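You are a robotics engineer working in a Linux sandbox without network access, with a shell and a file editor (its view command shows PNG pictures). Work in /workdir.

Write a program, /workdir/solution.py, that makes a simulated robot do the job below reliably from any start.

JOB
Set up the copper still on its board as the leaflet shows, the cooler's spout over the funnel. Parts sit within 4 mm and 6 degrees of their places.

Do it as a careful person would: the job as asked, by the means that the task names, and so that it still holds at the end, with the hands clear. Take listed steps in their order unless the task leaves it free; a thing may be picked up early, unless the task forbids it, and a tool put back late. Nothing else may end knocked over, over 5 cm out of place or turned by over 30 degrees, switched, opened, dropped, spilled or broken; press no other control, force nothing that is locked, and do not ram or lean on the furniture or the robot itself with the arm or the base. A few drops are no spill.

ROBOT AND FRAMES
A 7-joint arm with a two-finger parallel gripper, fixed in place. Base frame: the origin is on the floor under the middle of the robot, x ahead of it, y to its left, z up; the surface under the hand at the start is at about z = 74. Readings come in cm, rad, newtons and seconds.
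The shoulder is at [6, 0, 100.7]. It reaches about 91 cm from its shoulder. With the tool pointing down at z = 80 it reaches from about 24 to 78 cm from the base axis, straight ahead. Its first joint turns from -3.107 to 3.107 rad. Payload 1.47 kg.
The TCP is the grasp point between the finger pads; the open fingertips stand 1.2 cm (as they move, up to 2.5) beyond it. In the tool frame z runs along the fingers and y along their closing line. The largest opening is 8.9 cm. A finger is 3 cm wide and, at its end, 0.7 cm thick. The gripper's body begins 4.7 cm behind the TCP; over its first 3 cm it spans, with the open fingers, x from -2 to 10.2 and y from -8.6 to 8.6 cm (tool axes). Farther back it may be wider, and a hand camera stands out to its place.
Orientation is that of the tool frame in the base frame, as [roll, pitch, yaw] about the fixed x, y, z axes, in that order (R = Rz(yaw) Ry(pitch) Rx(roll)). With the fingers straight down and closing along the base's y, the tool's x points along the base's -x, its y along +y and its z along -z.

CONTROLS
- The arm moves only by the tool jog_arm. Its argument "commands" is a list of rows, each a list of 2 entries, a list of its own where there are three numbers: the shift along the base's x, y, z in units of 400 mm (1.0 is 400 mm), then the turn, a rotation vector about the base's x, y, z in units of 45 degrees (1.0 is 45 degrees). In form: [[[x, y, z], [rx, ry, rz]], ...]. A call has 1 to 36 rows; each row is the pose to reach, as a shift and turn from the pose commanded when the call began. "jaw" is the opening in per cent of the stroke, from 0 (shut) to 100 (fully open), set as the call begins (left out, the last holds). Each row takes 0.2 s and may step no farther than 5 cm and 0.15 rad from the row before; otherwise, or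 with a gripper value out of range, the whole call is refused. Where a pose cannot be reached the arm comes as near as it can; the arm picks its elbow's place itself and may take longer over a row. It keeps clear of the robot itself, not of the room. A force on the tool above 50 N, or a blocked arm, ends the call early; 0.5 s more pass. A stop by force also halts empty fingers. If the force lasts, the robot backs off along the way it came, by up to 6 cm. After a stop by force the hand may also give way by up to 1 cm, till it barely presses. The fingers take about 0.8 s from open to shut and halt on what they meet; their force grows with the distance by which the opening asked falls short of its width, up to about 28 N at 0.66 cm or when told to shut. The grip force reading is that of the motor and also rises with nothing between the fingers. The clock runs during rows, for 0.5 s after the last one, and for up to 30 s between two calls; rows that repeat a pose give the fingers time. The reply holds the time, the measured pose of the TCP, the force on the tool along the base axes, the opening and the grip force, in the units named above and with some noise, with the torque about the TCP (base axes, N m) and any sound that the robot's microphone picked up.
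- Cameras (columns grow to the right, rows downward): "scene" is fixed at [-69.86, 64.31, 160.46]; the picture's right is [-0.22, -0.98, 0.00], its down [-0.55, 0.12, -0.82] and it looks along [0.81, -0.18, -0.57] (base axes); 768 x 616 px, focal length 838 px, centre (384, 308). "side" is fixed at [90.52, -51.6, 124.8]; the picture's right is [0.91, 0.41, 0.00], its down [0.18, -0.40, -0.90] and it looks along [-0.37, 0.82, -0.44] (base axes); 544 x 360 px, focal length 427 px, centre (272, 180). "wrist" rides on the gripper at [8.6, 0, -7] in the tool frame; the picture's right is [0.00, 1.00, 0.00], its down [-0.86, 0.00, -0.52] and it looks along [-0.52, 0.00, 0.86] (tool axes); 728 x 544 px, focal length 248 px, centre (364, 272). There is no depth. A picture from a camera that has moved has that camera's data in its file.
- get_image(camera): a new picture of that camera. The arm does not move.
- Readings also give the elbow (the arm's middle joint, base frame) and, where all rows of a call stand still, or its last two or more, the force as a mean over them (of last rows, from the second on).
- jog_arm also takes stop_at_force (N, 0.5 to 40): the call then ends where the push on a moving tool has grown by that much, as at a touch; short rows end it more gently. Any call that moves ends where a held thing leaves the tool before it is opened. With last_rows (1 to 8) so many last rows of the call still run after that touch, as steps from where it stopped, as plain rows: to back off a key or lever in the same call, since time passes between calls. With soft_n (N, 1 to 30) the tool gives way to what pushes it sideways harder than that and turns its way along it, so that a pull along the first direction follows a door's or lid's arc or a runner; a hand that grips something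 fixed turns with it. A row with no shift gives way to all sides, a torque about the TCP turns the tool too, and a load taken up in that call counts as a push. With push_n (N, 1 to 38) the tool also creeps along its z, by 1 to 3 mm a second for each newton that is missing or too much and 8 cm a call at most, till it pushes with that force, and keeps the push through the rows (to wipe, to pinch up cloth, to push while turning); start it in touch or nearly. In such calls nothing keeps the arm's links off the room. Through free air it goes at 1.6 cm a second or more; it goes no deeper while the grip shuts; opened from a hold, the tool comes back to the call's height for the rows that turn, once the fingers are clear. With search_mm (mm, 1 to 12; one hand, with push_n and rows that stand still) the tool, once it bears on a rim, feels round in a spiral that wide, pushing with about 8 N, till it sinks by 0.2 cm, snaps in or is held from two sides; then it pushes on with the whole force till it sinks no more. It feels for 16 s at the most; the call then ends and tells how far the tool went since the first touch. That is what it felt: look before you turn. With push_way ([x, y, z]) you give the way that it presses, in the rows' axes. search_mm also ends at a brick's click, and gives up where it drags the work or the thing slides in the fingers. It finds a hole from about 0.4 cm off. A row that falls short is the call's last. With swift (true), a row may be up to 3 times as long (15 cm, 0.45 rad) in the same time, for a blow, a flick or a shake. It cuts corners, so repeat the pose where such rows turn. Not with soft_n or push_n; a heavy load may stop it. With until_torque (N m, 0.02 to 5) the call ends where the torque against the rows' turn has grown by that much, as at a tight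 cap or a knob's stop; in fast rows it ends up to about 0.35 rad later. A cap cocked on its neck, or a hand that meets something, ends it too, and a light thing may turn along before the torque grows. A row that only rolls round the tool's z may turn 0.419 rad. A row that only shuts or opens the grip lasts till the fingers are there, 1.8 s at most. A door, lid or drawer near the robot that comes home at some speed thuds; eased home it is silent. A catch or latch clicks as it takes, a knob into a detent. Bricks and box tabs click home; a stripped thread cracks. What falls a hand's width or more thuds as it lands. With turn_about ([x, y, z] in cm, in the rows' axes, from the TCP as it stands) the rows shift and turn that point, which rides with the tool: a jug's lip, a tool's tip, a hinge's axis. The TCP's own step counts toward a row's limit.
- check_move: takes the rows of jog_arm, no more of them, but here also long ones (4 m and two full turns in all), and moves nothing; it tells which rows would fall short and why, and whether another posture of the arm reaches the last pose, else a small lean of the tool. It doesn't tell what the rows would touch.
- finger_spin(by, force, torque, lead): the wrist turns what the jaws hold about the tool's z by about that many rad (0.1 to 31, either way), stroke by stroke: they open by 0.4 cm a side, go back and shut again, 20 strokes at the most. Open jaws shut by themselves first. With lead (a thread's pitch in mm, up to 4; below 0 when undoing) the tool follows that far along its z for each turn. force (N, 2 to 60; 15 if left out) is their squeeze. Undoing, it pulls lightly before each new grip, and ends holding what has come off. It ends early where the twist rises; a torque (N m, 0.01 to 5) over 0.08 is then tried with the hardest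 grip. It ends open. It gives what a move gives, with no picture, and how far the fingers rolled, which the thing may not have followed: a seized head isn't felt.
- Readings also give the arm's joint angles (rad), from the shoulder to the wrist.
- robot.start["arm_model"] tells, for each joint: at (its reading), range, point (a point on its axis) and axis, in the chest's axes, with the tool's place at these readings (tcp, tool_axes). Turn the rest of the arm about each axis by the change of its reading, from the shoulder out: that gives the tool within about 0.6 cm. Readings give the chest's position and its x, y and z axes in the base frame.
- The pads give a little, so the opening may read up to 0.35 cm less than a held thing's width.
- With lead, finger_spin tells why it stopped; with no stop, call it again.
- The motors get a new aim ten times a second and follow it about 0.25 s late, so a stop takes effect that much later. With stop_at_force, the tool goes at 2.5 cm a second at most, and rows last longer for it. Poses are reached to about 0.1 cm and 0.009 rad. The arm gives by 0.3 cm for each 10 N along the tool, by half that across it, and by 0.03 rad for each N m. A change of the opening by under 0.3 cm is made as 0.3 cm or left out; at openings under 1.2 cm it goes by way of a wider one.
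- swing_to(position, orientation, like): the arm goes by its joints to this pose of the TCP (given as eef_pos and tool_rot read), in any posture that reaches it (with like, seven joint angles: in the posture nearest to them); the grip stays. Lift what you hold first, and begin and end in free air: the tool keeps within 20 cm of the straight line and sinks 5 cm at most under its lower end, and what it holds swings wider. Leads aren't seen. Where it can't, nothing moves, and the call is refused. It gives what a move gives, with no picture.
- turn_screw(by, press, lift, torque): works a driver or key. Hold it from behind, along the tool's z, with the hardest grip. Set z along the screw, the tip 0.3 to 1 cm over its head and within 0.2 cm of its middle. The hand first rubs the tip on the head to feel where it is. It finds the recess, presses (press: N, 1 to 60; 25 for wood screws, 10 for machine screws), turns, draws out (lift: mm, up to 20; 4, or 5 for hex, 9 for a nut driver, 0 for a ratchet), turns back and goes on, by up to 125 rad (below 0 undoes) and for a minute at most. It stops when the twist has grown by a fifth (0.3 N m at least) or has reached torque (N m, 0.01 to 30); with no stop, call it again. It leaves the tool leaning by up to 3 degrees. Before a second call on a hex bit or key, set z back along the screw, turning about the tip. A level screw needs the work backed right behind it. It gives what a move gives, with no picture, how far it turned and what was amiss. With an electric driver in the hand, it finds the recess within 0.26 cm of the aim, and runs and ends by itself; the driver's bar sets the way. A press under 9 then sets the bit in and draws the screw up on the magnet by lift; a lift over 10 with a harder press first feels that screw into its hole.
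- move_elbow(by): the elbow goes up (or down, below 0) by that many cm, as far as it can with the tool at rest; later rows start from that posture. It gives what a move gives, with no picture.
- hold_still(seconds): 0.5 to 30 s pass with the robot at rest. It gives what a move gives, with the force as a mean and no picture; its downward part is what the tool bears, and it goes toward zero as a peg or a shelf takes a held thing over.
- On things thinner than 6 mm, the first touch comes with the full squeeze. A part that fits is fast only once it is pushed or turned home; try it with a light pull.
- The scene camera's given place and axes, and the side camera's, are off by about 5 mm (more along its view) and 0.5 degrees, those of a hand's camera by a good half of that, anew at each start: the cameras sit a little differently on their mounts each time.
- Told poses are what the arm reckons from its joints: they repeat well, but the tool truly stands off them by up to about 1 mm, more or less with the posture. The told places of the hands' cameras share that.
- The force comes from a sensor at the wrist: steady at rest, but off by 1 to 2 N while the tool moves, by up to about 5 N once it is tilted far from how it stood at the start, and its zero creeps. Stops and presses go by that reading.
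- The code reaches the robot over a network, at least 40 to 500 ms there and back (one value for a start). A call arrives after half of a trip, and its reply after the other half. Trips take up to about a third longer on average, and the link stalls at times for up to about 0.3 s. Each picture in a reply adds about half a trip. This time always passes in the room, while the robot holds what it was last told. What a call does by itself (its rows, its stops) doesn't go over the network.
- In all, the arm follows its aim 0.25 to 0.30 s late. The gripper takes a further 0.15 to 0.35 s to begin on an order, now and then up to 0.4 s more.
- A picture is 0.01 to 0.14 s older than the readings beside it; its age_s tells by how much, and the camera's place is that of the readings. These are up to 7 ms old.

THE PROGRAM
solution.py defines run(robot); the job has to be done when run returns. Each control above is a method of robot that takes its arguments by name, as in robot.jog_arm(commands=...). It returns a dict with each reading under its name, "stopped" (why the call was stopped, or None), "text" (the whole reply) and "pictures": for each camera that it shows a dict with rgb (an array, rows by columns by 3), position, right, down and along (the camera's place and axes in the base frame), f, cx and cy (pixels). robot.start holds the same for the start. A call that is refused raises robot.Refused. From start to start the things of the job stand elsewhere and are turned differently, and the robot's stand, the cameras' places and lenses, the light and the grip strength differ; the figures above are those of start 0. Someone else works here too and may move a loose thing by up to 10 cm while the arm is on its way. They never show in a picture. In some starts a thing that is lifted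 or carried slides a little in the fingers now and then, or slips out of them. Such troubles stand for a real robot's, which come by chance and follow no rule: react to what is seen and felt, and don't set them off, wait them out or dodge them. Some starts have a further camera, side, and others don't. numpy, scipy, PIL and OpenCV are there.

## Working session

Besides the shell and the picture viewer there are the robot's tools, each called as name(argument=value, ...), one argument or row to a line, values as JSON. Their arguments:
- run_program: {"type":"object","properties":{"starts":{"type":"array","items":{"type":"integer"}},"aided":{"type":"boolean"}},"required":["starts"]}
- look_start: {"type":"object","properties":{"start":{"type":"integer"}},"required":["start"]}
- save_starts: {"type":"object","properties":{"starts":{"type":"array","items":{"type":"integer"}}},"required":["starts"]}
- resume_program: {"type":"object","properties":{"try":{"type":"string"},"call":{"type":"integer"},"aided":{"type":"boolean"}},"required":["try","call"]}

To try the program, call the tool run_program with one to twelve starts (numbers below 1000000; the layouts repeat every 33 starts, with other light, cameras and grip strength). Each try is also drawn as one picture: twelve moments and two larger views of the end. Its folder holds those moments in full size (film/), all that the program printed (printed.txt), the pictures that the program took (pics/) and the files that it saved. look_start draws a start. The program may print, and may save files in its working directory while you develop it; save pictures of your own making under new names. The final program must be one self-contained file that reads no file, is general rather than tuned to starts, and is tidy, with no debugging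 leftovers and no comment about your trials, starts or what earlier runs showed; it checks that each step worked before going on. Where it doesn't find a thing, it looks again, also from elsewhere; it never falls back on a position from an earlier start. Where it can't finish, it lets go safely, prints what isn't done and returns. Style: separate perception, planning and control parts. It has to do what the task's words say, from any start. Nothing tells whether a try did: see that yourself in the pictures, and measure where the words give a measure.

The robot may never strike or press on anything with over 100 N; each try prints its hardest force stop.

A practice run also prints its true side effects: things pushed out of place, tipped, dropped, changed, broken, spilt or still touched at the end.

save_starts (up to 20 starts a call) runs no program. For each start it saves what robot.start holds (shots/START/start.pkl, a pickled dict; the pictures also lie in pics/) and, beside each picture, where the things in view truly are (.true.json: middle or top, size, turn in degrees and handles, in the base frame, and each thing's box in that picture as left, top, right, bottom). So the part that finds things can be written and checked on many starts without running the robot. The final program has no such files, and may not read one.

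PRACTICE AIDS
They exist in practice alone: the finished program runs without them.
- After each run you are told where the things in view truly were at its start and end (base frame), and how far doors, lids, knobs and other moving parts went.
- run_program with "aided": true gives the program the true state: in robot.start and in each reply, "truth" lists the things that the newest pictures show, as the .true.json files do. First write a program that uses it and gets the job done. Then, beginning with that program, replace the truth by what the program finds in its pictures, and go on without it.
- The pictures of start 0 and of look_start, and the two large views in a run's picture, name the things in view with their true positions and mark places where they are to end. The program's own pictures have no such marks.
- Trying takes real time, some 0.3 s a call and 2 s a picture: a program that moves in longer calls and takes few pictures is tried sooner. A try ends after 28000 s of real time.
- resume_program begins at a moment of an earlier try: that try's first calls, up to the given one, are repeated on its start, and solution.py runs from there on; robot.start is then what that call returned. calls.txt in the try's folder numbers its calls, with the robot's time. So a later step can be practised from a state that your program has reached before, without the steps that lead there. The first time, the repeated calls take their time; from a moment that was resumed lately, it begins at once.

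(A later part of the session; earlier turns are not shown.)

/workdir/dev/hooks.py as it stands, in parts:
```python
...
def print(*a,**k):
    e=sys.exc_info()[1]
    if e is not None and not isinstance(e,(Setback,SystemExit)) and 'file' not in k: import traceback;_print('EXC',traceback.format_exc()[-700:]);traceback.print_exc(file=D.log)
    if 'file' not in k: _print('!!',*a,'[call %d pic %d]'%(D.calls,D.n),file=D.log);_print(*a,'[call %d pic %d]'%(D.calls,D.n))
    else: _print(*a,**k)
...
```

run_program(
  starts=[1024,1025,1026,1027,1028,1029,1030,1031,1032,1033,1034,1035],
  aided=false,
)

```text
start 1024: the program ran to its end; ended at 855 s after 283 calls; force stops 0; side effects: none; picture: runs/038_start1024/film.png
truly, at the start (base frame, cm): still board middle [60.0, -20.5, 75.1], turned -97.0 degrees; spirit burner middle [43.9, -10.1, 76.1], turned 77.0 degrees; wick holder middle [37.7, -15.8, 75.1], turned -50.0 degrees; iron stand middle [59.7, 12.1, 77.9], turned 5.0 degrees; clay heat dish middle [41.8, 20.5, 75.0], turned -101.0 degrees; still pot middle [39.9, 2.0, 78.2], turned 22.0 degrees; herb column middle [41.4, -17.8, 76.9], turned -87.0 degrees; lavender basket middle [46.0, -29.4, 77.0], turned -91.0 degrees; onion helmet middle [43.9, -37.4, 77.7], turned 173.0 degrees; collecting flask middle [35.4, -45.3, 76.8], turned -1.0 degrees; enamel funnel middle [35.2, -31.0, 75.9], turned 92.0 degrees; cooler pedestal middle [65.1, -57.5, 78.6], turned 73.0 degrees; cooler bucket middle [47.1, -55.1, 78.3], turned -96.0 degrees; cooling coil middle [35.4, -54.2, 79.8], turned -178.0 degrees; swan neck pipe middle [47.2, -66.0, 80.1], turned 180.0 degrees; dial thermometer middle [35.2, -37.3, 75.7], turned 104.0 degrees
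truly, at the end (base frame, cm): still board middle [60.0, -20.5, 75.1], turned -97.0 degrees; spirit burner middle [61.6, -8.1, 77.7], turned 159.0 degrees; wick holder middle [61.6, -8.2, 80.1], turned 83.0 degrees; iron stand middle [61.5, -8.1, 79.5], turned -7.0 degrees; clay heat dish middle [61.5, -8.2, 83.8], turned -64.0 degrees; still pot middle [61.6, -8.1, 88.0], turned 14.0 degrees; herb column middle [61.6, -8.2, 93.9], turned -34.0 degrees; lavender basket middle [61.6, -8.2, 95.6], turned -68.0 degrees; onion helmet middle [61.6, -8.2, 99.3], turned -148.0 degrees; collecting flask middle [58.2, -36.1, 78.4], turned 8.0 degrees; enamel funnel middle [58.2, -36.2, 81.6], turned 100.0 degrees; cooler pedestal middle [59.2, -27.5, 80.2], turned 95.0 degrees; cooler bucket middle [58.9, -29.8, 88.5], turned -97.0 degrees; cooling coil middle [59.2, -27.5, 91.1], turned -139.0 degrees; swan neck pipe middle [60.4, -17.8, 101.4], turned -97.0 degrees; dial thermometer middle [61.6, -8.1, 106.5], turned 82.0 degrees
Setback: the stand is not where it was.
Setback: the arm did not get through (stopped in row 5: the held thing left the tool; the commanded pose is now the measured one).
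The still is set up.

start 1025: the program ran to its end; ended at 558 s after 218 calls; force stops 0; side effects: none; picture: runs/038_start1025/film.png
truly, at the start (base frame, cm): still board middle [65.8, 24.7, 75.1], turned -43.0 degrees; spirit burner middle [43.8, 20.9, 76.1], turned -35.0 degrees; wick holder middle [34.9, 16.0, 75.7], turned 161.0 degrees; iron stand middle [56.6, 57.0, 77.9], turned 63.0 degrees; clay heat dish middle [21.3, 40.7, 75.0], turned 84.0 degrees; still pot middle [35.7, 30.6, 78.2], turned -31.0 degrees; herb column middle [51.4, 17.7, 76.9], turned 39.0 degrees; lavender basket middle [57.1, 11.8, 77.0], turned -51.0 degrees; onion helmet middle [64.7, 0.7, 77.7], turned -46.0 degrees; collecting flask middle [60.0, -5.9, 76.8], turned 139.0 degrees; enamel funnel middle [49.6, 2.7, 75.9], turned -101.0 degrees; cooler pedestal middle [91.5, 1.9, 78.6], turned -49.0 degrees; cooler bucket middle [78.6, -4.1, 78.3], turned -51.0 degrees; cooling coil middle [66.5, -15.1, 79.8], turned -94.0 degrees; swan neck pipe middle [87.1, -13.3, 80.1], turned -135.0 degrees; dial thermometer middle [43.6, 9.7, 76.1], turned -45.0 degrees
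truly, at the end (base frame, cm): still board middle [65.8, 24.7, 75.1], turned -43.0 degrees; spirit burner middle [56.8, 33.4, 77.7], turned 12.0 degrees; wick holder middle [56.8, 33.5, 80.1], turned -153.0 degrees; iron stand middle [56.8, 33.3, 79.5], turned 47.0 degrees; clay heat dish middle [56.7, 33.3, 83.8], turned 131.0 degrees; still pot middle [56.7, 33.4, 88.0], turned -47.0 degrees; herb column middle [56.8, 33.4, 93.9], turned 56.0 degrees; lavender basket middle [56.8, 33.4, 95.6], turned -35.0 degrees; onion helmet middle [56.8, 33.4, 99.3], turned -14.0 degrees; collecting flask middle [77.3, 14.0, 78.4], turned 156.0 degrees; enamel funnel middle [77.4, 14.0, 81.6], turned -39.0 degrees; cooler pedestal middle [71.0, 20.0, 80.2], turned -33.0 degrees; cooler bucket middle [72.6, 18.4, 88.5], turned -43.0 degrees; cooling coil middle [70.9, 20.0, 91.1], turned -58.0 degrees; swan neck pipe middle [63.9, 26.7, 101.4], turned -43.0 degrees; dial thermometer middle [56.8, 33.4, 106.5], turned -28.0 degrees
Setback: the arm did not get through (stopped in row 6: the held thing left the tool; the commanded pose is now the measured one).
The still is set up.

start 1026: the program ran to its end; ended at 556 s after 211 calls; force stops 0; side effects: none; picture: runs/038_start1026/film.png
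truly, at the start (base frame, cm): still board middle [67.6, 27.6, 75.1], turned -42.0 degrees; spirit burner middle [48.3, 26.9, 76.1], turned -46.0 degrees; wick holder middle [66.5, -7.8, 75.7], turned 79.0 degrees; iron stand middle [46.2, 51.7, 77.9], turned 136.0 degrees; clay heat dish middle [26.8, 46.8, 75.0], turned 105.0 degrees; still pot middle [34.9, 30.6, 78.2], turned -45.0 degrees; herb column middle [53.8, 18.2, 76.9], turned -31.0 degrees; lavender basket middle [59.2, 12.0, 77.0], turned -46.0 degrees; onion helmet middle [65.9, 5.9, 77.7], turned 157.0 degrees; collecting flask middle [56.2, 1.9, 76.8], turned 40.0 degrees; enamel funnel middle [44.9, 10.2, 75.9], turned -17.0 degrees; cooler pedestal middle [93.0, 10.5, 78.6], turned 135.0 degrees; cooler bucket middle [82.1, -0.3, 78.3], turned -26.0 degrees; cooling coil middle [76.4, -12.7, 79.8], turned 53.0 degrees; swan neck pipe middle [90.7, -9.7, 80.1], turned -135.0 degrees; dial thermometer middle [40.4, 41.7, 75.7], turned -105.0 degrees
truly, at the end (base frame, cm): still board middle [67.6, 27.6, 75.1], turned -42.0 degrees; spirit burner middle [58.4, 36.0, 77.7], turned -42.0 degrees; wick holder middle [58.5, 36.0, 80.1], turned 112.0 degrees; iron stand middle [58.3, 36.0, 79.5], turned 139.0 degrees; clay heat dish middle [58.3, 36.0, 83.8], turned 138.0 degrees; still pot middle [58.4, 36.0, 88.0], turned -56.0 degrees; herb column middle [58.4, 35.9, 93.9], turned -12.0 degrees; lavender basket middle [58.3, 35.8, 95.6], turned -27.0 degrees; onion helmet middle [58.4, 35.9, 99.3], turned -169.0 degrees; collecting flask middle [79.4, 17.2, 78.4], turned 58.0 degrees; enamel funnel middle [79.4, 17.2, 81.6], turned -5.0 degrees; cooler pedestal middle [72.8, 23.0, 80.2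], turned 153.0 degrees; cooler bucket middle [74.6, 21.4, 88.5], turned -42.0 degrees; cooling coil middle [73.0, 23.1, 91.1], turned 87.0 degrees; swan neck pipe middle [65.7, 29.5, 101.4], turned -41.0 degrees; dial thermometer middle [58.3, 35.8, 106.5], turned -116.0 degrees
The still is set up.

start 1027: the program ran to its end; ended at 556 s after 208 calls; force stops 0; side effects: none; picture: runs/038_start1027/film.png
truly, at the start (base frame, cm): still board middle [67.4, 38.1, 75.1], turned 134.0 degrees; spirit burner middle [55.5, 12.2, 76.1], turned 146.0 degrees; wick holder middle [56.9, 24.4, 75.7], turned -149.0 degrees; iron stand middle [43.6, 58.0, 77.9], turned -74.0 degrees; clay heat dish middle [25.7, 54.5, 75.0], turned -43.0 degrees; still pot middle [22.8, 36.0, 78.2], turned 52.0 degrees; herb column middle [42.1, 35.3, 76.9], turned 175.0 degrees; lavender basket middle [49.3, 3.7, 77.0], turned 150.0 degrees; onion helmet middle [62.6, 18.3, 77.7], turned 136.0 degrees; collecting flask middle [45.6, 26.0, 76.8], turned 78.0 degrees; enamel funnel middle [41.5, 13.8, 75.9], turned 31.0 degrees; cooler pedestal middle [90.0, 16.5, 78.6], turned 129.0 degrees; cooler bucket middle [71.3, 10.0, 78.3], turned -131.0 degrees; cooling coil middle [62.3, -0.4, 79.8], turned -19.0 degrees; swan neck pipe middle [83.6, -2.7, 80.1], turned -135.0 degrees; dial thermometer middle [36.1, 42.3, 75.7], turned -150.0 degrees
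truly, at the end (base frame, cm): still board middle [67.4, 38.1, 75.1], turned 134.0 degrees; spirit burner middle [76.1, 29.1, 77.7], turned 160.0 degrees; wick holder middle [76.2, 29.1, 80.1], turned -121.0 degrees; iron stand middle [76.2, 29.1, 79.5], turned -47.0 degrees; clay heat dish middle [76.1, 29.2, 83.8], turned -29.0 degrees; still pot middle [76.0, 29.2, 88.0], turned 21.0 degrees; herb column middle [75.9, 29.2, 93.9], turned 158.0 degrees; lavender basket middle [76.0, 29.1, 95.6], turned -135.0 degrees; onion helmet middle [76.0, 29.2, 99.3], turned 150.0 degrees; collecting flask middle [56.5, 49.4, 78.4], turned 92.0 degrees; enamel funnel middle [56.5, 49.4, 81.6], turned 21.0 degrees; cooler pedestal middle [62.6, 43.2, 80.2], turned 158.0 degrees; cooler bucket middle [61.0, 44.9, 88.5], turned 133.0 degrees; cooling coil middle [62.6, 43.3, 91.1], turned 25.0 degrees; swan neck pipe middle [69.3, 36.3, 101.4], turned 133.0 degrees; dial thermometer middle [75.9, 29.2, 106.5], turned 163.0 degrees
The still is set up.

start 1028: the program ran to its end; ended at 599 s after 228 calls; force stops 0; side effects: none; picture: runs/038_start1028/film.png
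truly, at the start (base frame, cm): still board middle [56.5, -14.0, 75.1], turned -90.0 degrees; spirit burner middle [42.4, 0.5, 76.1], turned 107.0 degrees; wick holder middle [62.2, 21.6, 75.7], turned -101.0 degrees; iron stand middle [77.1, 3.6, 77.9], turned 104.0 degrees; clay heat dish middle [49.3, 32.2, 75.0], turned -85.0 degrees; still pot middle [38.6, 11.4, 78.2], turned -3.0 degrees; herb column middle [38.6, -9.5, 76.9], turned -87.0 degrees; lavender basket middle [41.7, -18.9, 77.0], turned -179.0 degrees; onion helmet middle [43.1, -27.7, 77.7], turned 176.0 degrees; collecting flask middle [33.4, -24.9, 76.8], turned 85.0 degrees; enamel funnel middle [29.3, 1.2, 75.9], turned 97.0 degrees; cooler pedestal middle [65.7, -41.9, 78.6], turned -68.0 degrees; cooler bucket middle [45.6, -44.3, 78.3], turned -97.0 degrees; cooling coil middle [31.0, -35.7, 79.8], turned -109.0 degrees; swan neck pipe middle [47.2, -56.0, 80.1], turned 180.0 degrees; dial thermometer middle [33.1, -17.8, 75.7], turned -96.0 degrees
truly, at the end (base frame, cm): still board middle [56.5, -14.0, 75.1], turned -90.0 degrees; spirit burner middle [56.6, -1.6, 77.7], turned 152.0 degrees; wick holder middle [56.7, -1.5, 80.1], turned -117.0 degrees; iron stand middle [56.5, -1.4, 79.5], turned -180.0 degrees; clay heat dish middle [56.5, -1.5, 83.8], turned -114.0 degrees; still pot middle [56.6, -1.5, 88.0], turned -18.0 degrees; herb column middle [56.6, -1.5, 93.9], turned -72.0 degrees; lavender basket middle [56.6, -1.5, 95.6], turned -144.0 degrees; onion helmet middle [56.7, -1.5, 99.3], turned -160.0 degrees; collecting flask middle [56.6, -29.7, 78.4], turned 102.0 degrees; enamel funnel middle [56.7, -29.7, 81.6], turned 96.0 degrees; cooler pedestal middle [56.6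, -21.0, 80.2], turned -67.0 degrees; cooler bucket middle [56.5, -23.3, 88.5], turned -90.0 degrees; cooling coil middle [56.6, -21.0, 91.1], turned -79.0 degrees; swan neck pipe middle [56.7, -11.3, 101.4], turned -90.0 degrees; dial thermometer middle [56.7, -1.6, 106.5], turned 40.0 degrees
Setback: the fingers missed the stand.
Setback: the arm did not get through (stopped in row 12: the held thing left the tool; the commanded pose is now the measured one).
The still is set up.

start 1029: the program ran to its end; ended at 600 s after 207 calls; force stops 0; side effects: none; picture: runs/038_start1029/film.png
truly, at the start (base frame, cm): still board middle [57.1, -19.3, 75.1], turned -89.0 degrees; spirit burner middle [47.8, 5.5, 76.1], turned -108.0 degrees; wick holder middle [39.8, -8.9, 75.7], turned -113.0 degrees; iron stand middle [60.0, 10.8, 77.9], turned 85.0 degrees; clay heat dish middle [44.0, 28.6, 75.0], turned 76.0 degrees; still pot middle [34.3, 8.0, 78.2], turned -114.0 degrees; herb column middle [31.2, -31.3, 76.9], turned -151.0 degrees; lavender basket middle [39.1, -18.4, 77.0], turned -83.0 degrees; onion helmet middle [42.1, -28.7, 77.7], turned -118.0 degrees; collecting flask middle [30.5, -59.3, 76.8], turned 154.0 degrees; enamel funnel middle [32.7, -19.0, 76.3], turned -90.0 degrees; cooler pedestal middle [60.8, -48.2, 78.6], turned 51.0 degrees; cooler bucket middle [46.6, -49.4, 78.3], turned -89.0 degrees; cooling coil middle [34.2, -48.7, 79.8], turned -150.0 degrees; swan neck pipe middle [47.2, -61.0, 80.1], turned 180.0 degrees; dial thermometer middle [44.6, -11.6, 75.7], turned 180.0 degrees
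truly, at the end (base frame, cm): still board middle [57.1, -19.3, 75.1], turned -89.0 degrees; spirit burner middle [57.0, -6.9, 77.7], turned -91.0 degrees; wick holder middle [57.1, -6.9, 80.1], turned -113.0 degrees; iron stand middle [56.9, -6.8, 79.5], turned 92.0 degrees; clay heat dish middle [56.9, -6.8, 83.8], turned 2.0 degrees; still pot middle [56.9, -6.8, 88.0], turned -143.0 degrees; herb column middle [56.8, -6.8, 93.9], turned -119.0 degrees; lavender basket middle [56.9, -6.8, 95.6], turned -66.0 degrees; onion helmet middle [56.9, -6.9, 99.3], turned -87.0 degrees; collecting flask middle [57.5, -35.0, 78.4], turned -160.0 degrees; enamel funnel middle [57.5, -35.0, 81.6], turned -29.0 degrees; cooler pedestal middle [57.4, -26.4, 80.2], turned 67.0 degrees; cooler bucket middle [57.4, -28.7, 88.5], turned -89.0 degrees; cooling coil middle [57.4, -26.4, 91.1], turned -119.0 degrees; swan neck pipe middle [57.2, -16.7, 101.4], turned -88.0 degrees; dial thermometer middle [56.9, -6.9, 106.5], turned 151.0 degrees
The still is set up.

start 1030: the program ran to its end; ended at 662 s after 263 calls; force stops 0; side effects: none; picture: runs/038_start1030/film.png
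truly, at the start (base frame, cm): still board middle [59.1, -24.4, 75.1], turned -90.0 degrees; spirit burner middle [46.5, -9.5, 76.1], turned -92.0 degrees; wick holder middle [35.6, -37.3, 75.7], turned 177.0 degrees; iron stand middle [66.1, 7.8, 77.9], turned -95.0 degrees; clay heat dish middle [51.8, 23.4, 75.0], turned -84.0 degrees; still pot middle [39.2, 3.5, 78.2], turned 134.0 degrees; herb column middle [44.0, -19.5, 76.9], turned 109.0 degrees; lavender basket middle [32.4, -44.6, 77.0], turned 113.0 degrees; onion helmet middle [43.0, -29.5, 77.7], turned -5.0 degrees; collecting flask middle [42.2, -40.7, 76.8], turned 19.0 degrees; enamel funnel middle [31.2, -9.2, 75.9], turned 96.0 degrees; cooler pedestal middle [63.7, -55.9, 78.6], turned -104.0 degrees; cooler bucket middle [50.3, -53.5, 78.3], turned -89.0 degrees; cooling coil middle [37.8, -56.3, 79.8], turned 158.0 degrees; swan neck pipe middle [47.2, -66.0, 80.1], turned 180.0 degrees; dial thermometer middle [39.6, -11.6, 75.7], turned -148.0 degrees
truly, at the end (base frame, cm): still board middle [59.1, -24.4, 75.1], turned -90.0 degrees; spirit burner middle [59.2, -12.0, 77.7], turned -91.0 degrees; wick holder middle [59.2, -12.0, 80.1], turned -168.0 degrees; iron stand middle [59.1, -11.9, 79.5], turned 179.0 degrees; clay heat dish middle [59.1, -11.9, 83.8], turned -143.0 degrees; still pot middle [59.2, -11.9, 88.0], turned 119.0 degrees; herb column middle [59.3, -11.9, 93.9], turned 124.0 degrees; lavender basket middle [59.2, -12.0, 95.6], turned 157.0 degrees; onion helmet middle [59.2, -11.9, 99.3], turned 26.0 degrees; collecting flask middle [59.0, -40.1, 78.4], turned 34.0 degrees; enamel funnel middle [59.0, -40.1, 81.6], turned 141.0 degrees; cooler pedestal middle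 [59.1, -31.4, 80.2], turned -89.0 degrees; cooler bucket middle [59.1, -33.7, 88.5], turned -90.0 degrees; cooling coil middle [59.1, -31.4, 91.1], turned -172.0 degrees; swan neck pipe middle [59.1, -21.6, 101.4], turned -90.0 degrees; dial thermometer middle [59.1, -11.9, 106.5], turned -55.0 degrees
Setback: the fingers missed the thermometer.
The still is set up.

start 1031: the program ran to its end; ended at 599 s after 216 calls; force stops 0; side effects: none; picture: runs/038_start1031/film.png
truly, at the start (base frame, cm): still board middle [61.5, 6.0, 75.1], turned -90.0 degrees; spirit burner middle [51.2, 30.4, 76.1], turned 176.0 degrees; wick holder middle [53.7, 43.1, 75.7], turned -136.0 degrees; iron stand middle [65.0, 36.2, 77.9], turned -105.0 degrees; clay heat dish middle [61.8, 54.6, 75.0], turned 128.0 degrees; still pot middle [40.4, 34.3, 78.2], turned -82.0 degrees; herb column middle [44.4, 11.9, 76.9], turned -92.0 degrees; lavender basket middle [47.9, 3.4, 77.0], turned -66.0 degrees; onion helmet middle [47.1, -9.2, 77.7], turned 82.0 degrees; collecting flask middle [36.9, -7.9, 76.8], turned 176.0 degrees; enamel funnel middle [37.7, 6.0, 76.3], turned -90.0 degrees; cooler pedestal middle [55.1, -43.3, 78.6], turned 99.0 degrees; cooler bucket middle [70.5, -25.0, 78.3], turned 9.0 degrees; cooling coil middle [50.4, -23.2, 79.8], turned 114.0 degrees; swan neck pipe middle [52.2, -36.0, 80.1], turned 180.0 degrees; dial thermometer middle [37.7, 11.0, 76.1], turned -90.0 degrees
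truly, at the end (base frame, cm): still board middle [61.5, 6.0, 75.1], turned -90.0 degrees; spirit burner middle [61.6, 18.5, 77.7], turned -139.0 degrees; wick holder middle [61.6, 18.6, 80.1], turned -136.0 degrees; iron stand middle [61.6, 18.6, 79.5], turned -90.0 degrees; clay heat dish middle [61.6, 18.7, 83.8], turned -172.0 degrees; still pot middle [61.5, 18.6, 88.0], turned -109.0 degrees; herb column middle [61.5, 18.6, 93.9], turned -123.0 degrees; lavender basket middle [61.5, 18.6, 95.6], turned -51.0 degrees; onion helmet middle [61.6, 18.6, 99.3], turned 112.0 degrees; collecting flask middle [61.6, -9.7, 78.4], turned 176.0 degrees; enamel funnel middle [61.5, -9.7, 81.6], turned 165.0 degrees; cooler pedestal middle [61.5, -1.0, 80.2], turned 144.0 degrees; cooler bucket middle [61.6, -3.2, 88.5], turned -88.0 degrees; cooling coil middle [61.6, -0.9, 91.1], turned 144.0 degrees; swan neck pipe middle [61.6, 8.9, 101.4], turned -90.0 degrees; dial thermometer middle [61.6, 18.6, 106.5], turned -75.0 degrees
The still is set up.

start 1032: the program ran to its end; ended at 680 s after 236 calls; force stops 0; side effects: none; picture: runs/038_start1032/film.png
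truly, at the start (base frame, cm): still board middle [64.6, 33.2, 75.1], turned -51.0 degrees; spirit burner middle [43.0, 30.8, 76.1], turned -68.0 degrees; wick holder middle [27.2, 26.9, 75.7], turned 86.0 degrees; iron stand middle [47.7, 56.2, 77.9], turned -132.0 degrees; clay heat dish middle [19.0, 52.5, 75.0], turned 151.0 degrees; still pot middle [31.9, 38.1, 78.2], turned -6.0 degrees; herb column middle [50.7, 24.2, 76.9], turned -124.0 degrees; lavender basket middle [60.7, 14.8, 77.0], turned -46.0 degrees; onion helmet middle [66.0, 8.4, 77.7], turned -49.0 degrees; collecting flask middle [63.7, -4.1, 76.8], turned -29.0 degrees; enamel funnel middle [47.2, 13.2, 76.3], turned -45.0 degrees; cooler pedestal middle [89.7, -20.8, 78.6], turned -172.0 degrees; cooler bucket middle [77.4, -0.8, 78.3], turned -37.0 degrees; cooling coil middle [69.4, -11.5, 79.8], turned -66.0 degrees; swan neck pipe middle [87.1, -6.2, 80.1], turned -135.0 degrees; dial thermometer middle [55.1, 4.3, 75.7], turned -63.0 degrees
truly, at the end (base frame, cm): still board middle [64.6, 33.2, 75.1], turned -51.0 degrees; spirit burner middle [56.7, 42.9, 77.7], turned 11.0 degrees; wick holder middle [56.8, 42.9, 80.1], turned 95.0 degrees; iron stand middle [56.7, 42.9, 79.5], turned -140.0 degrees; clay heat dish middle [56.7, 42.8, 83.8], turned 160.0 degrees; still pot middle [56.7, 42.9, 88.0], turned -27.0 degrees; herb column middle [56.7, 43.0, 93.9], turned -114.0 degrees; lavender basket middle [56.6, 43.0, 95.6], turned -22.0 degrees; onion helmet middle [56.7, 43.0, 99.3], turned -25.0 degrees; collecting flask middle [74.6, 21.0, 78.4], turned -5.0 degrees; enamel funnel middle [74.7, 21.1, 81.6], turned -37.0 degrees; cooler pedestal middle [69.1, 27.8, 80.2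], turned -132.0 degrees; cooler bucket middle [70.7, 26.1, 88.5], turned -49.0 degrees; cooling coil middle [69.2, 27.9, 91.1], turned -27.0 degrees; swan neck pipe middle [63.0, 35.5, 101.4], turned -50.0 degrees; dial thermometer middle [56.8, 43.0, 106.5], turned 21.0 degrees
Setback: the arm did not get through (stopped in row 12: the held thing left the tool; the commanded pose is now the measured one).
The still is set up.

start 1033: the program ran to its end; ended at 513 s after 200 calls; force stops 0; side effects: none; picture: runs/038_start1033/film.png
truly, at the start (base frame, cm): still board middle [59.4, 26.8, 75.1], turned -44.0 degrees; spirit burner middle [39.1, 25.1, 76.1], turned 104.0 degrees; wick holder middle [56.9, -9.2, 75.7], turned -146.0 degrees; iron stand middle [37.4, 45.5, 77.9], turned -44.0 degrees; clay heat dish middle [14.8, 45.5, 75.0], turned -150.0 degrees; still pot middle [28.4, 31.5, 78.2], turned -45.0 degrees; herb column middle [46.5, 19.3, 76.9], turned -45.0 degrees; lavender basket middle [53.7, 14.9, 77.0], turned 127.0 degrees; onion helmet middle [58.8, 7.5, 77.7], turned -30.0 degrees; collecting flask middle [61.1, -4.1, 76.8], turned 56.0 degrees; enamel funnel middle [48.6, 3.9, 75.9], turned -1.0 degrees; cooler pedestal middle [86.0, 10.5, 78.6], turned 71.0 degrees; cooler bucket middle [78.1, -0.5, 78.3], turned -45.0 degrees; cooling coil middle [71.0, -10.4, 79.8], turned 18.0 degrees; swan neck pipe middle [83.6, -9.7, 80.1], turned -135.0 degrees; dial thermometer middle [42.6, 14.1, 75.7], turned -165.0 degrees
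truly, at the end (base frame, cm): still board middle [59.4, 26.8, 75.1], turned -44.0 degrees; spirit burner middle [50.6, 35.5, 77.7], turned 135.0 degrees; wick holder middle [50.5, 35.6, 80.1], turned -144.0 degrees; iron stand middle [50.4, 35.5, 79.5], turned -44.0 degrees; clay heat dish middle [50.4, 35.5, 83.8], turned -133.0 degrees; still pot middle [50.4, 35.6, 88.0], turned -70.0 degrees; herb column middle [50.4, 35.6, 93.9], turned -44.0 degrees; lavender basket middle [50.3, 35.6, 95.6], turned 143.0 degrees; onion helmet middle [50.4, 35.5, 99.3], turned -14.0 degrees; collecting flask middle [70.8, 16.0, 78.4], turned 73.0 degrees; enamel funnel middle [70.9, 16.0, 81.6], turned 15.0 degrees; cooler pedestal middle [64.5, 22.1, 80.2], turned 88.0 degrees; cooler bucket middle [66.2, 20.5, 88.5], turned -43.0 degrees; cooling coil middle [64.6, 22.1, 91.1], turned 49.0 degrees; swan neck pipe middle [57.5, 28.9, 101.4], turned -43.0 degrees; dial thermometer middle [50.4, 35.4, 106.5], turned -134.0 degrees
The still is set up.

start 1034: the program ran to its end; ended at 533 s after 204 calls; force stops 0; side effects: none; picture: runs/038_start1034/film.png
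truly, at the start (base frame, cm): still board middle [65.0, 24.1, 75.1], turned -40.0 degrees; spirit burner middle [41.3, 24.9, 76.1], turned 55.0 degrees; wick holder middle [54.1, -2.6, 75.7], turned 40.0 degrees; iron stand middle [61.5, 53.1, 77.9], turned -51.0 degrees; clay heat dish middle [28.4, 55.1, 75.0], turned 167.0 degrees; still pot middle [29.9, 31.0, 78.2], turned -45.0 degrees; herb column middle [47.9, 15.0, 76.9], turned 46.0 degrees; lavender basket middle [57.8, 12.5, 77.0], turned -132.0 degrees; onion helmet middle [61.2, 4.6, 77.7], turned -43.0 degrees; collecting flask middle [64.0, -8.5, 76.8], turned 167.0 degrees; enamel funnel middle [35.6, 16.3, 75.9], turned -163.0 degrees; cooler pedestal middle [89.9, 3.0, 78.6], turned -9.0 degrees; cooler bucket middle [78.3, -6.0, 78.3], turned -45.0 degrees; cooling coil middle [71.8, -17.7, 79.8], turned -33.0 degrees; swan neck pipe middle [87.1, -13.3, 80.1], turned -135.0 degrees; dial thermometer middle [47.3, 45.2, 75.7], turned -88.0 degrees
truly, at the end (base frame, cm): still board middle [65.0, 24.1, 75.1], turned -40.0 degrees; spirit burner middle [55.5, 32.3, 77.7], turned 45.0 degrees; wick holder middle [55.6, 32.3, 80.1], turned 76.0 degrees; iron stand middle [55.5, 32.2, 79.5], turned -40.0 degrees; clay heat dish middle [55.4, 32.1, 83.8], turned 81.0 degrees; still pot middle [55.5, 32.2, 88.0], turned -55.0 degrees; herb column middle [55.5, 32.1, 93.9], turned 66.0 degrees; lavender basket middle [55.5, 32.1, 95.6], turned -112.0 degrees; onion helmet middle [55.5, 32.2, 99.3], turned -9.0 degrees; collecting flask middle [77.0, 13.9, 78.4], turned -173.0 degrees; enamel funnel middle [77.1, 14.0, 81.6], turned -107.0 degrees; cooler pedestal middle [70.4, 19.6, 80.2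], turned 10.0 degrees; cooler bucket middle [72.2, 18.1, 88.5], turned -40.0 degrees; cooling coil middle [70.4, 19.6, 91.1], turned 1.0 degrees; swan neck pipe middle [63.0, 25.9, 101.4], turned -40.0 degrees; dial thermometer middle [55.5, 32.2, 106.5], turned -144.0 degrees
The still is set up.

start 1035: the program ran to its end; ended at 678 s after 237 calls; force stops 0; side effects: none; picture: runs/038_start1035/film.png
truly, at the start (base frame, cm): still board middle [64.0, 37.1, 75.1], turned -45.0 degrees; spirit burner middle [42.7, 39.7, 76.1], turned -45.0 degrees; wick holder middle [44.5, 30.6, 75.1], turned 135.0 degrees; iron stand middle [49.6, 68.3, 77.9], turned -136.0 degrees; clay heat dish middle [20.7, 56.9, 75.0], turned 51.0 degrees; still pot middle [27.8, 40.5, 78.2], turned -139.0 degrees; herb column middle [47.9, 34.3, 76.9], turned 46.0 degrees; lavender basket middle [55.3, 26.6, 77.0], turned -70.0 degrees; onion helmet middle [64.4, 16.5, 77.7], turned -42.0 degrees; collecting flask middle [56.8, 9.8, 76.8], turned -120.0 degrees; enamel funnel middle [48.1, 14.6, 75.9], turned 43.0 degrees; cooler pedestal middle [89.6, 21.0, 78.6], turned 55.0 degrees; cooler bucket middle [78.0, 8.7, 78.3], turned -30.0 degrees; cooling coil middle [69.0, -0.7, 79.8], turned 58.0 degrees; swan neck pipe middle [87.2, 0.9, 80.1], turned -135.0 degrees; dial thermometer middle [46.5, 56.1, 75.7], turned -42.0 degrees
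truly, at the end (base frame, cm): still board middle [64.0, 37.1, 75.1], turned -45.0 degrees; spirit burner middle [55.3, 46.1, 77.7], turned -135.0 degrees; wick holder middle [55.4, 46.1, 80.1], turned 30.0 degrees; iron stand middle [55.2, 46.0, 79.5], turned -134.0 degrees; clay heat dish middle [55.2, 46.1, 83.8], turned -39.0 degrees; still pot middle [55.2, 46.1, 88.0], turned -148.0 degrees; herb column middle [55.2, 46.1, 93.9], turned 91.0 degrees; lavender basket middle [55.2, 46.0, 95.6], turned -55.0 degrees; onion helmet middle [55.3, 46.1, 99.3], turned -12.0 degrees; collecting flask middle [75.1, 26.1, 78.4], turned -120.0 degrees; enamel funnel middle [75.1, 26.0, 81.6], turned -32.0 degrees; cooler pedestal middle [69.0, 32.3, 80.2], turned 70.0 degrees; cooler bucket middle [70.7, 30.6, 88.5], turned -45.0 degrees; cooling coil middle [69.1, 32.2, 91.1], turned 88.0 degrees; swan neck pipe middle [62.2, 39.1, 101.4], turned -45.0 degrees; dial thermometer middle [55.3, 46.0, 106.5], turned -27.0 degrees
The still is set up.
```

```bash
cd /workdir && ls runs/038_start1024 && sed -n 1,60p dev/lastt.py; sed -n '/^STILL/,/^STEP_OF/p' src/b_shapes.py | head -80; cat dev/raw.py
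```

```text
calls.txt
film
film.png
pics
printed.txt
solution.py
import show,sys,glob
R=glob.glob('/workdir/runs/%s*'%sys.argv[1])[0];n=len(glob.glob(R+'/p[0-9]*.pkl'));last=None
for k in range(int(sys.argv[3]),n):
    for t in show.load(R,k)['truth'] or []:
        if show.tr.NAMES.get(t['name'],t['name'])==sys.argv[2] and (t['centre'],t['tilt'])!=last: last=(t['centre'],t['tilt']);print(k,*last)
STILL, COOLER, RECEIVER = -12.5, 7.0, 15.7  # where the three stacks stand along the board


def board_ring(along, inner, outer):
    profile = [(inner - 0.15, 1.6, None), (outer, 1.6, None), (outer, 2.2, 'brass', E), (inner, 2.2, None, E)]
    return Lathe(profile, at=(along, 0, 0), outlined=False)


def rack_hole(along, radius):
    profile = [(0, 1.5, None), (radius, 1.5, None), (radius, 1.6, None, E), (0, 1.6, None)]
    return Lathe(profile, at=(along, 0, 0), outlined=False)


SHAPES = {
    'board': Shape(
        Block((-20, -7.5, 0), (20, 7.5, 1.55), 'wood', 'top'),
        board_ring(STILL, 5.85, 6.2), board_ring(STILL, 2.75, 3.1),
        board_ring(COOLER, 4.2, 4.58), board_ring(RECEIVER, 2.75, 3.1)),
    'burner': Shape(Lathe([
        (0, 0, 'brass'), (2.5, 0, 'brass', E), (2.5, 2.5, 'brass'), (2.45, 2.75, 'brass'), (2.25, 3.05, 'brass'),
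        (1.7, 3.45, 'brass'), (1.2, 3.65, 'brass'), (1.2, 4.2, 'brass', E), (0.9, 4.2, None, E), (0.7, 3.8, None),
        (0.7, 2.5, None), (0, 2.5, None)])),
    'wick': Shape(Lathe([
        (0, 0, 'brass'), (0.6, 0, 'brass', E), (0.6, 1.4, 'brass'), (1.1, 1.4, 'brass', E), (1.1, 2.4, 'brass', E),
        (0.42, 2.6, 'cotton', E), (0.44, 3.42, 'cotton', E), (0, 3.5, None)])),
    'stand': Shape(
        Lathe([(4.88, 0, None, E), (5.6, 0, 'iron', E), (5.6, 0.6, 'iron', E), (4.88, 0.6, 'iron', E)], outlined=False),
        Lathe([(4.0, 7.2, None, E), (5.6, 7.2, 'iron', E), (5.6, 7.8, 'iron', E), (4.15, 7.8, 'iron', E),
               (4.0, 7.6, 'iron')], outlined=False),
        *[Block((4.92, -0.45, 0.6), (5.5, 0.45, 7.2), 'iron', 'upright', rot_z(a)) for a in LEGS]),
    'dish': Shape(Lathe([
        (0, 0, 'clay'), (3.9, 0, 'clay'), (3.9, 0.6, 'clay'), (5.6, 0.6, 'clay'), (5.8, 0.9, 'clay'),
        (5.8, 2.0, 'clay', E), (5.37, 2.0, 'clay', E), (4.7, 1.0, 'clay', E), (0, 1.0, None)])),
    'pot': Shape(Lathe([
        (0, 0, 'copper'), (4.2, 0, 'copper'), (5.27, 1.3, 'copper'), (5.8, 2.9, 'copper'), (5.8, 3.5, 'copper'),
        (5.6, 4.45, 'copper'), (4.6, 6.0, 'copper'), (2.9, 7.1, 'copper', E), (2.9, 8.4, 'copper', E),
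        (2.65, 8.4, 'lining', E), (2.55, 6.9, 'lining'), (0, 6.9, None)])),
    'column': Shape(Lathe([
        (1.97, 0, 'copper'), (2.3, 0, 'copper', E), (2.5, 0.3, 'copper'), (2.5, 1.1, 'copper'),
        (2.9, 1.15, 'copper', E), (2.9, 5.8, 'copper', E), (2.65, 5.8, 'lining', E), (2.55, 1.65, 'lining'),
        (1.97, 1.65, 'lining')])),
    'basket': Shape(Lathe([
        (0, 0, 'steel'), (2.45, 0, 'steel', E), (2.45, 2.65, 'lavender', E), (0.3, 2.65, 'steel'), (0.3, 4.55, 'steel'),
        (0.7, 4.6, 'steel', E), (0.7, 5.8, 'steel', E), (0.5, 6.0, 'steel', E), (0, 6.0, None)])),
    'helmet': Shape(Lathe([
        (0, 0, 'copper'), (2.35, 0, 'copper', E), (2.5, 0.3, 'copper'), (2.5, 1.1, 'copper'), (2.88, 1.1, 'copper'),
        (2.88, 1.65, 'copper'), (3.42, 2.5, 'copper'), (3.6, 3.25, 'copper'), (3.37, 4.1, 'copper'),
        (2.55, 5.05, 'copper'), (1.15, 5.9, 'copper', E), (1.15, 7.4, 'copper', E), (0.9, 7.4, 'lining', E),
        (0.72, 7.0, 'lining'), (0.72, 5.45, 'lining'), (0, 5.45, None)])),
    'flask': Shape(Lathe([
        (0, 0, 'glass'), (2.3, 0, 'glass'), (2.5, 0.3, 'glass'), (2.52, 0.8, 'lavender', E), (2.52, 2.2, 'glass', E),
        (2.5, 2.4, 'glass'), (2.4, 2.8, 'glass'), (2.1, 3.3, 'glass'), (1.6, 3.85, 'glass'), (1.2, 4.3, 'glass'),
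        (1.2, 5.6, 'glass', E), (0.9, 5.6, 'glass', E), (0.9, 4.3, 'glass'), (0, 4.3, None)])),
    'funnel': Shape(Lathe([
        (0.4, 0, 'white'), (0.82, 0, 'white', E), (0.82, 1.5, None), (1.2, 1.5, 'white'), (2.2, 3.0, 'white', E),
        (2.2, 3.8, 'white', E), (1.88, 3.8, 'white', E), (1.88, 3.2, 'white'), (0.45, 1.55, None)])),
    'pedestal': Shape(Lathe([
        (0, 0, 'beech'), (4.0, 0, 'beech', E), (4.0, 1.0, 'beech', E), (2.4, 1.8, 'beech'), (2.1, 2.2, 'beech'),
        (2.1, 7.0, 'beech'), (2.5, 7.4, 'beech'), (4.0, 8.1, 'beech', E), (4.0, 9.2, 'beech', E),
        (3.22, 9.2, 'beech', E), (2.92, 8.5, 'beech'), (0, 8.5, None)])),
    'bucket': Shape(
        Lathe([(0, 0, 'copper'), (2.8, 0, 'copper'), (2.8, 0.6, 'copper'), (3.96, 0.68, 'copper', E),
               (4.6, 8.6, 'copper', E), (4.28, 8.6, 'lining', E), (3.65, 1.0, 'lining'), (0, 1.0, None)]),
        Tube([(4.1, 0, 2.2), (8.2, 0, 2.15), (8.8, 0, 1.5), (8.75, 0, 0.5)], 0.35, 'brass')),
    'coil': Shape(
        Lathe([(0, 0, 'copper'), (3.55, 0, 'copper', E), (3.55, 0.4, 'copper', E), (0, 0.4, None)], outlined=False),
        Lathe([(2.25, 0.5, None), (3.0, 0.5, 'copper'), (3.0, 6.3, 'copper'), (2.25, 6.3, 'copper')], outlined=False),
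        Lathe([(0, 6.3, None), (0.5, 6.3, 'copper'), (0.5, 9.2, None), (1.15, 9.7, 'brass', E),
               (1.15, 11.6, 'brass', E), (0.9, 11.6, 'brass', E), (0.72, 11.2, None), (0.72, 9.8, None),
               (0, 9.8, None)])),
    'pipe': Shape(
        Tube([(-8.7, 0, 8.87), (-3.5, 0, 10.6), (4.2, 0, 8.92), (8.7, 0, 6.45), (9.73, 0, 4.5), (9.75, 0, 1.7)],
             0.6, 'copper'),
        Lathe([(0, 5.8, None), (0.6, 5.8, None), (0.6, 7.0, None), (1.15, 7.0, 'brass'), (1.15, 7.3, 'brass', E),
               (1.0, 7.3, 'brass'), (1.0, 10.6, 'brass', E), (0.55, 10.6, None, E), (0.5, 9.0, None), (0, 9.0, None)],
              at=(-9.75, 0, 0)),
        Lathe([(0, 0, None), (0.6, 0, None), (0.6, 1.2, None), (1.15, 1.2, 'brass', E), (1.15, 1.65, 'brass', E),
               (0, 1.65, None)], at=(9.75, 0, 0), outlined=False)),
    'thermometer': Shape(Lathe([
        (0, 0, 'steel'), (0.38, 0, 'steel'), (0.38, 1.6, 'steel'), (0.75, 1.6, 'steel'), (0.75, 2.4, 'steel'),
"raw.py RUN x,y,z,half pic pic ... : crops round a point from a clean run's pics"
import sys,json,glob;sys.path.insert(0,'/workdir/dev')
from ov import *
R=glob.glob('/workdir/runs/%s*'%sys.argv[1])[0];*c,half=map(float,sys.argv[2].split(','));ims=[];N=320
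for k in sys.argv[3:]:
    j=json.load(open(f'{R}/pics/{int(k):03d}_wrist.json'));im=cv2.imread(f'{R}/pics/{int(k):03d}_wrist.png')[...,::-1]
    d=np.array(c)-j['position'];z=d@j['along'];u=j['cx']+j['f']*(d@j['right'])/z;v=j['cy']+j['f']*(d@j['down'])/z;s=N/2/(half*j['f']/z)
    o=gamma(cv2.warpAffine(np.ascontiguousarray(im),np.array([[s,0,N/2-s*u],[0,s,N/2-s*v]]),(N,N),flags=cv2.INTER_CUBIC),.7).copy();cv2.putText(o,k,(4,N-6),0,.5,(255,255,0));ims.append(o)
sheet(ims,min(4,len(ims)))
```

View /workdir/runs/038_start1024/film.png

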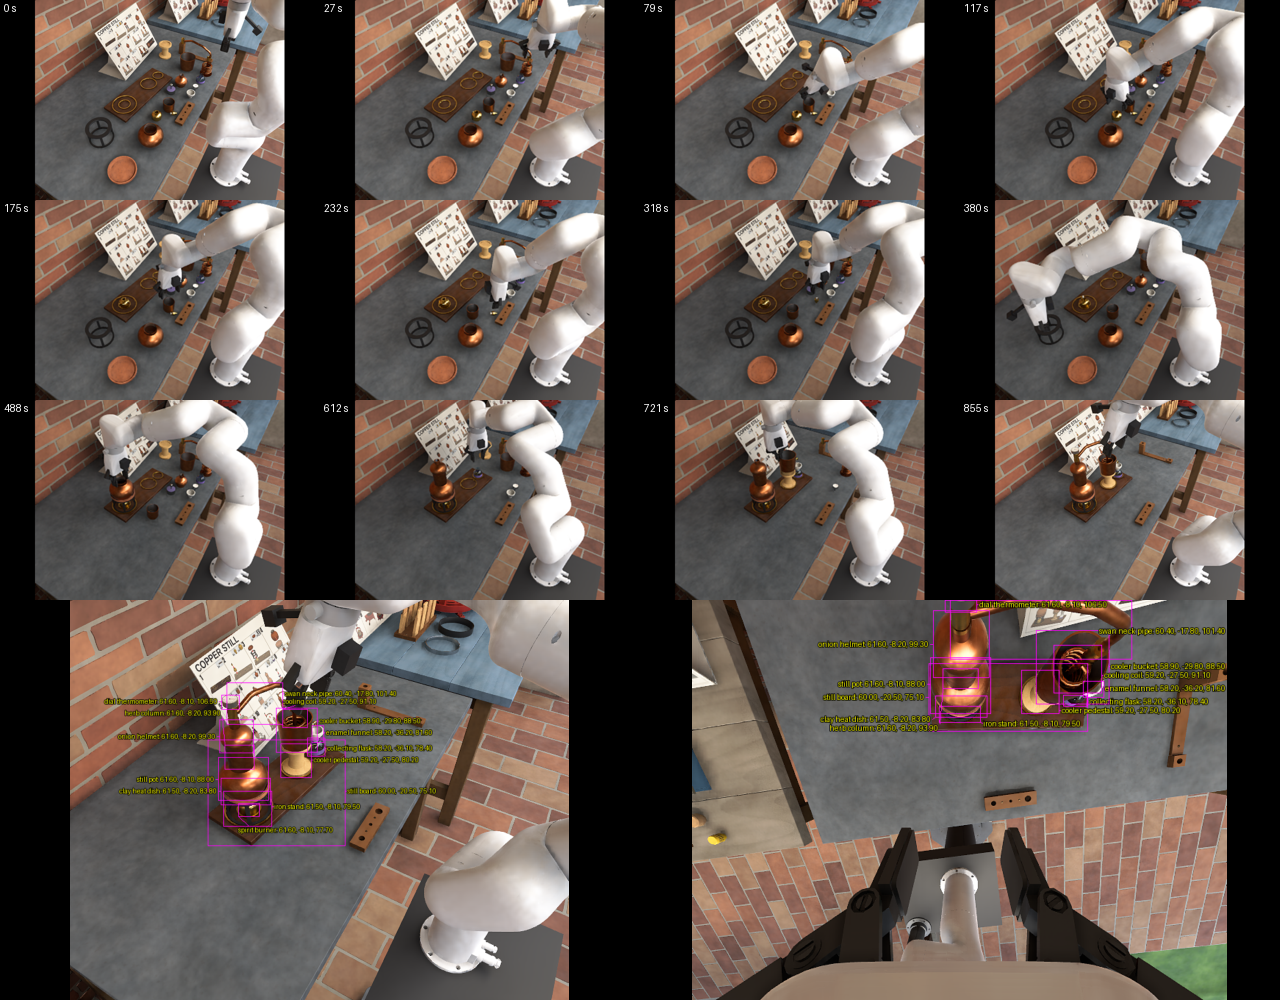

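```bash
cd /workdir && cat > dev/meas38.py <<'E'
import numpy as np
N='burner wick stand dish pot column basket helmet flask funnel pedestal bucket coil pipe thermo'.split()
A=[-12.5]*8+[15.7,15.7,7,9.3,7,-2.75,-12.5]
D={
1024:((60.0,-20.5,-97),'61.6,-8.1 61.6,-8.2 61.5,-8.1 61.5,-8.2 61.6,-8.1 61.6,-8.2 61.6,-8.2 61.6,-8.2 58.2,-36.1 58.2,-36.2 59.2,-27.5 58.9,-29.8 59.2,-27.5 60.4,-17.8 61.6,-8.1',-97,-97),
1025:((65.8,24.7,-43),'56.8,33.4 56.8,33.5 56.8,33.3 56.7,33.3 56.7,33.4 56.8,33.4 56.8,33.4 56.8,33.4 77.3,14.0 77.4,14.0 71.0,20.0 72.6,18.4 70.9,20.0 63.9,26.7 56.8,33.4',-43,-43),
1026:((67.6,27.6,-42),'58.4,36.0 58.5,36.0 58.3,36.0 58.3,36.0 58.4,36.0 58.4,35.9 58.3,35.8 58.4,35.9 79.4,17.2 79.4,17.2 72.8,23.0 74.6,21.4 73.0,23.1 65.7,29.5 58.3,35.8',-42,-41),
1027:((67.4,38.1,134),'76.1,29.1 76.2,29.1 76.2,29.1 76.1,29.2 76.0,29.2 75.9,29.2 76.0,29.1 76.0,29.2 56.5,49.4 56.5,49.4 62.6,43.2 61.0,44.9 62.6,43.3 69.3,36.3 75.9,29.2',133,133),
1028:((56.5,-14.0,-90),'56.6,-1.6 56.7,-1.5 56.5,-1.4 56.5,-1.5 56.6,-1.5 56.6,-1.5 56.6,-1.5 56.7,-1.5 56.6,-29.7 56.7,-29.7 56.6,-21.0 56.5,-23.3 56.6,-21.0 56.7,-11.3 56.7,-1.6',-90,-90),
1029:((57.1,-19.3,-89),'57.0,-6.9 57.1,-6.9 56.9,-6.8 56.9,-6.8 56.9,-6.8 56.8,-6.8 56.9,-6.8 56.9,-6.9 57.5,-35.0 57.5,-35.0 57.4,-26.4 57.4,-28.7 57.4,-26.4 57.2,-16.7 56.9,-6.9',-89,-88),
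1030:((59.1,-24.4,-90),'59.2,-12.0 59.2,-12.0 59.1,-11.9 59.1,-11.9 59.2,-11.9 59.3,-11.9 59.2,-12.0 59.2,-11.9 59.0,-40.1 59.0,-40.1 59.1,-31.4 59.1,-33.7 59.1,-31.4 59.1,-21.6 59.1,-11.9',-90,-90),
1031:((61.5,6.0,-90),'61.6,18.5 61.6,18.6 61.6,18.6 61.6,18.7 61.5,18.6 61.5,18.6 61.5,18.6 61.6,18.6 61.6,-9.7 61.5,-9.7 61.5,-1.0 61.6,-3.2 61.6,-0.9 61.6,8.9 61.6,18.6',-88,-90),
1032:((64.6,33.2,-51),'56.7,42.9 56.8,42.9 56.7,42.9 56.7,42.8 56.7,42.9 56.7,43.0 56.6,43.0 56.7,43.0 74.6,21.0 74.7,21.1 69.1,27.8 70.7,26.1 69.2,27.9 63.0,35.5 56.8,43.0',-49,-50),
1033:((59.4,26.8,-44),'50.6,35.5 50.5,35.6 50.4,35.5 50.4,35.5 50.4,35.6 50.4,35.6 50.3,35.6 50.4,35.5 70.8,16.0 70.9,16.0 64.5,22.1 66.2,20.5 64.6,22.1 57.5,28.9 50.4,35.4',-43,-43),
1034:((65.0,24.1,-40),'55.5,32.3 55.6,32.3 55.5,32.2 55.4,32.1 55.5,32.2 55.5,32.1 55.5,32.1 55.5,32.2 77.0,13.9 77.1,14.0 70.4,19.6 72.2,18.1 70.4,19.6 63.0,25.9 55.5,32.2',-40,-40),
1035:((64.0,37.1,-45),'55.3,46.1 55.4,46.1 55.2,46.0 55.2,46.1 55.2,46.1 55.2,46.1 55.2,46.0 55.3,46.1 75.1,26.1 75.1,26.0 69.0,32.3 70.7,30.6 69.1,32.2 62.2,39.1 55.3,46.0',-45,-45)}
for s,((x,y,t),txt,yb,yp) in D.items():
    P=np.array([list(map(float,p.split(','))) for p in txt.split()])
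    def errs(t): return np.linalg.norm(P-([x,y]+np.outer(A,[np.cos(np.radians(t)),np.sin(np.radians(t))])),axis=1)
    e=errs(t); print(s,'worst %.1f mm (%s)'%(10*e.max(),N[e.argmax()]),'bucket/pipe turn off',yb-t,yp-t)
E
python3 dev/meas38.py; cmp solution.py runs/038_start1024/solution.py && echo same; for s in 1024 1025 1028 1030 1032; do echo $s; cat runs/038_start$s/printed.txt; done
```

```text
1024 worst 1.6 mm (funnel) bucket/pipe turn off 0 0
1025 worst 3.1 mm (wick) bucket/pipe turn off 0 0
1026 worst 2.7 mm (coil) bucket/pipe turn off 0 1
1027 worst 2.0 mm (column) bucket/pipe turn off -1 -1
1028 worst 2.2 mm (thermo) bucket/pipe turn off 0 0
1029 worst 2.4 mm (wick) bucket/pipe turn off 0 1
1030 worst 2.0 mm (column) bucket/pipe turn off 0 0
1031 worst 2.2 mm (dish) bucket/pipe turn off 2 0
1032 worst 2.8 mm (bucket) bucket/pipe turn off 2 1
1033 worst 2.3 mm (funnel) bucket/pipe turn off 1 1
1034 worst 2.4 mm (wick) bucket/pipe turn off 0 0
1035 worst 2.9 mm (wick) bucket/pipe turn off 0 0
same
1024
Setback: the stand is not where it was.
Setback: the arm did not get through (stopped in row 5: the held thing left the tool; the commanded pose is now the measured one).
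The still is set up.
1025
Setback: the arm did not get through (stopped in row 6: the held thing left the tool; the commanded pose is now the measured one).
The still is set up.
1028
Setback: the fingers missed the stand.
Setback: the arm did not get through (stopped in row 12: the held thing left the tool; the commanded pose is now the measured one).
The still is set up.
1030
Setback: the fingers missed the thermometer.
The still is set up.
1032
Setback: the arm did not get through (stopped in row 12: the held thing left the tool; the commanded pose is now the measured one).
The still is set up.
```

```bash
cd /workdir && python3 - <<'E'
from PIL import Image, ImageDraw
import glob
ims=[]
for s in range(1024,1036):
    f=sorted(glob.glob(f'runs/038_start{s}/film/*'))
    if s==1024: print(f)
    im=Image.open([x for x in f if 'end' not in x][-1] if False else f[11]).convert('RGB')
    im=im.resize((400,int(400*im.height/im.width))); ImageDraw.Draw(im).text((4,4),str(s),fill=(255,255,0)); ims.append(im)
W,H=ims[0].size
o=Image.new('RGB',(4*W,3*H))
for i,im in enumerate(ims): o.paste(im,((i%4)*W,(i//4)*H))
o.save('/tmp/ends38.png')
E
```

```text
['runs/038_start1024/film/00_0s.png', 'runs/038_start1024/film/01_27s.png', 'runs/038_start1024/film/02_79s.png', 'runs/038_start1024/film/03_117s.png', 'runs/038_start1024/film/04_175s.png', 'runs/038_start1024/film/05_232s.png', 'runs/038_start1024/film/06_318s.png', 'runs/038_start1024/film/07_380s.png', 'runs/038_start1024/film/08_488s.png', 'runs/038_start1024/film/09_612s.png', 'runs/038_start1024/film/10_721s.png', 'runs/038_start1024/film/11_855s.png']
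```

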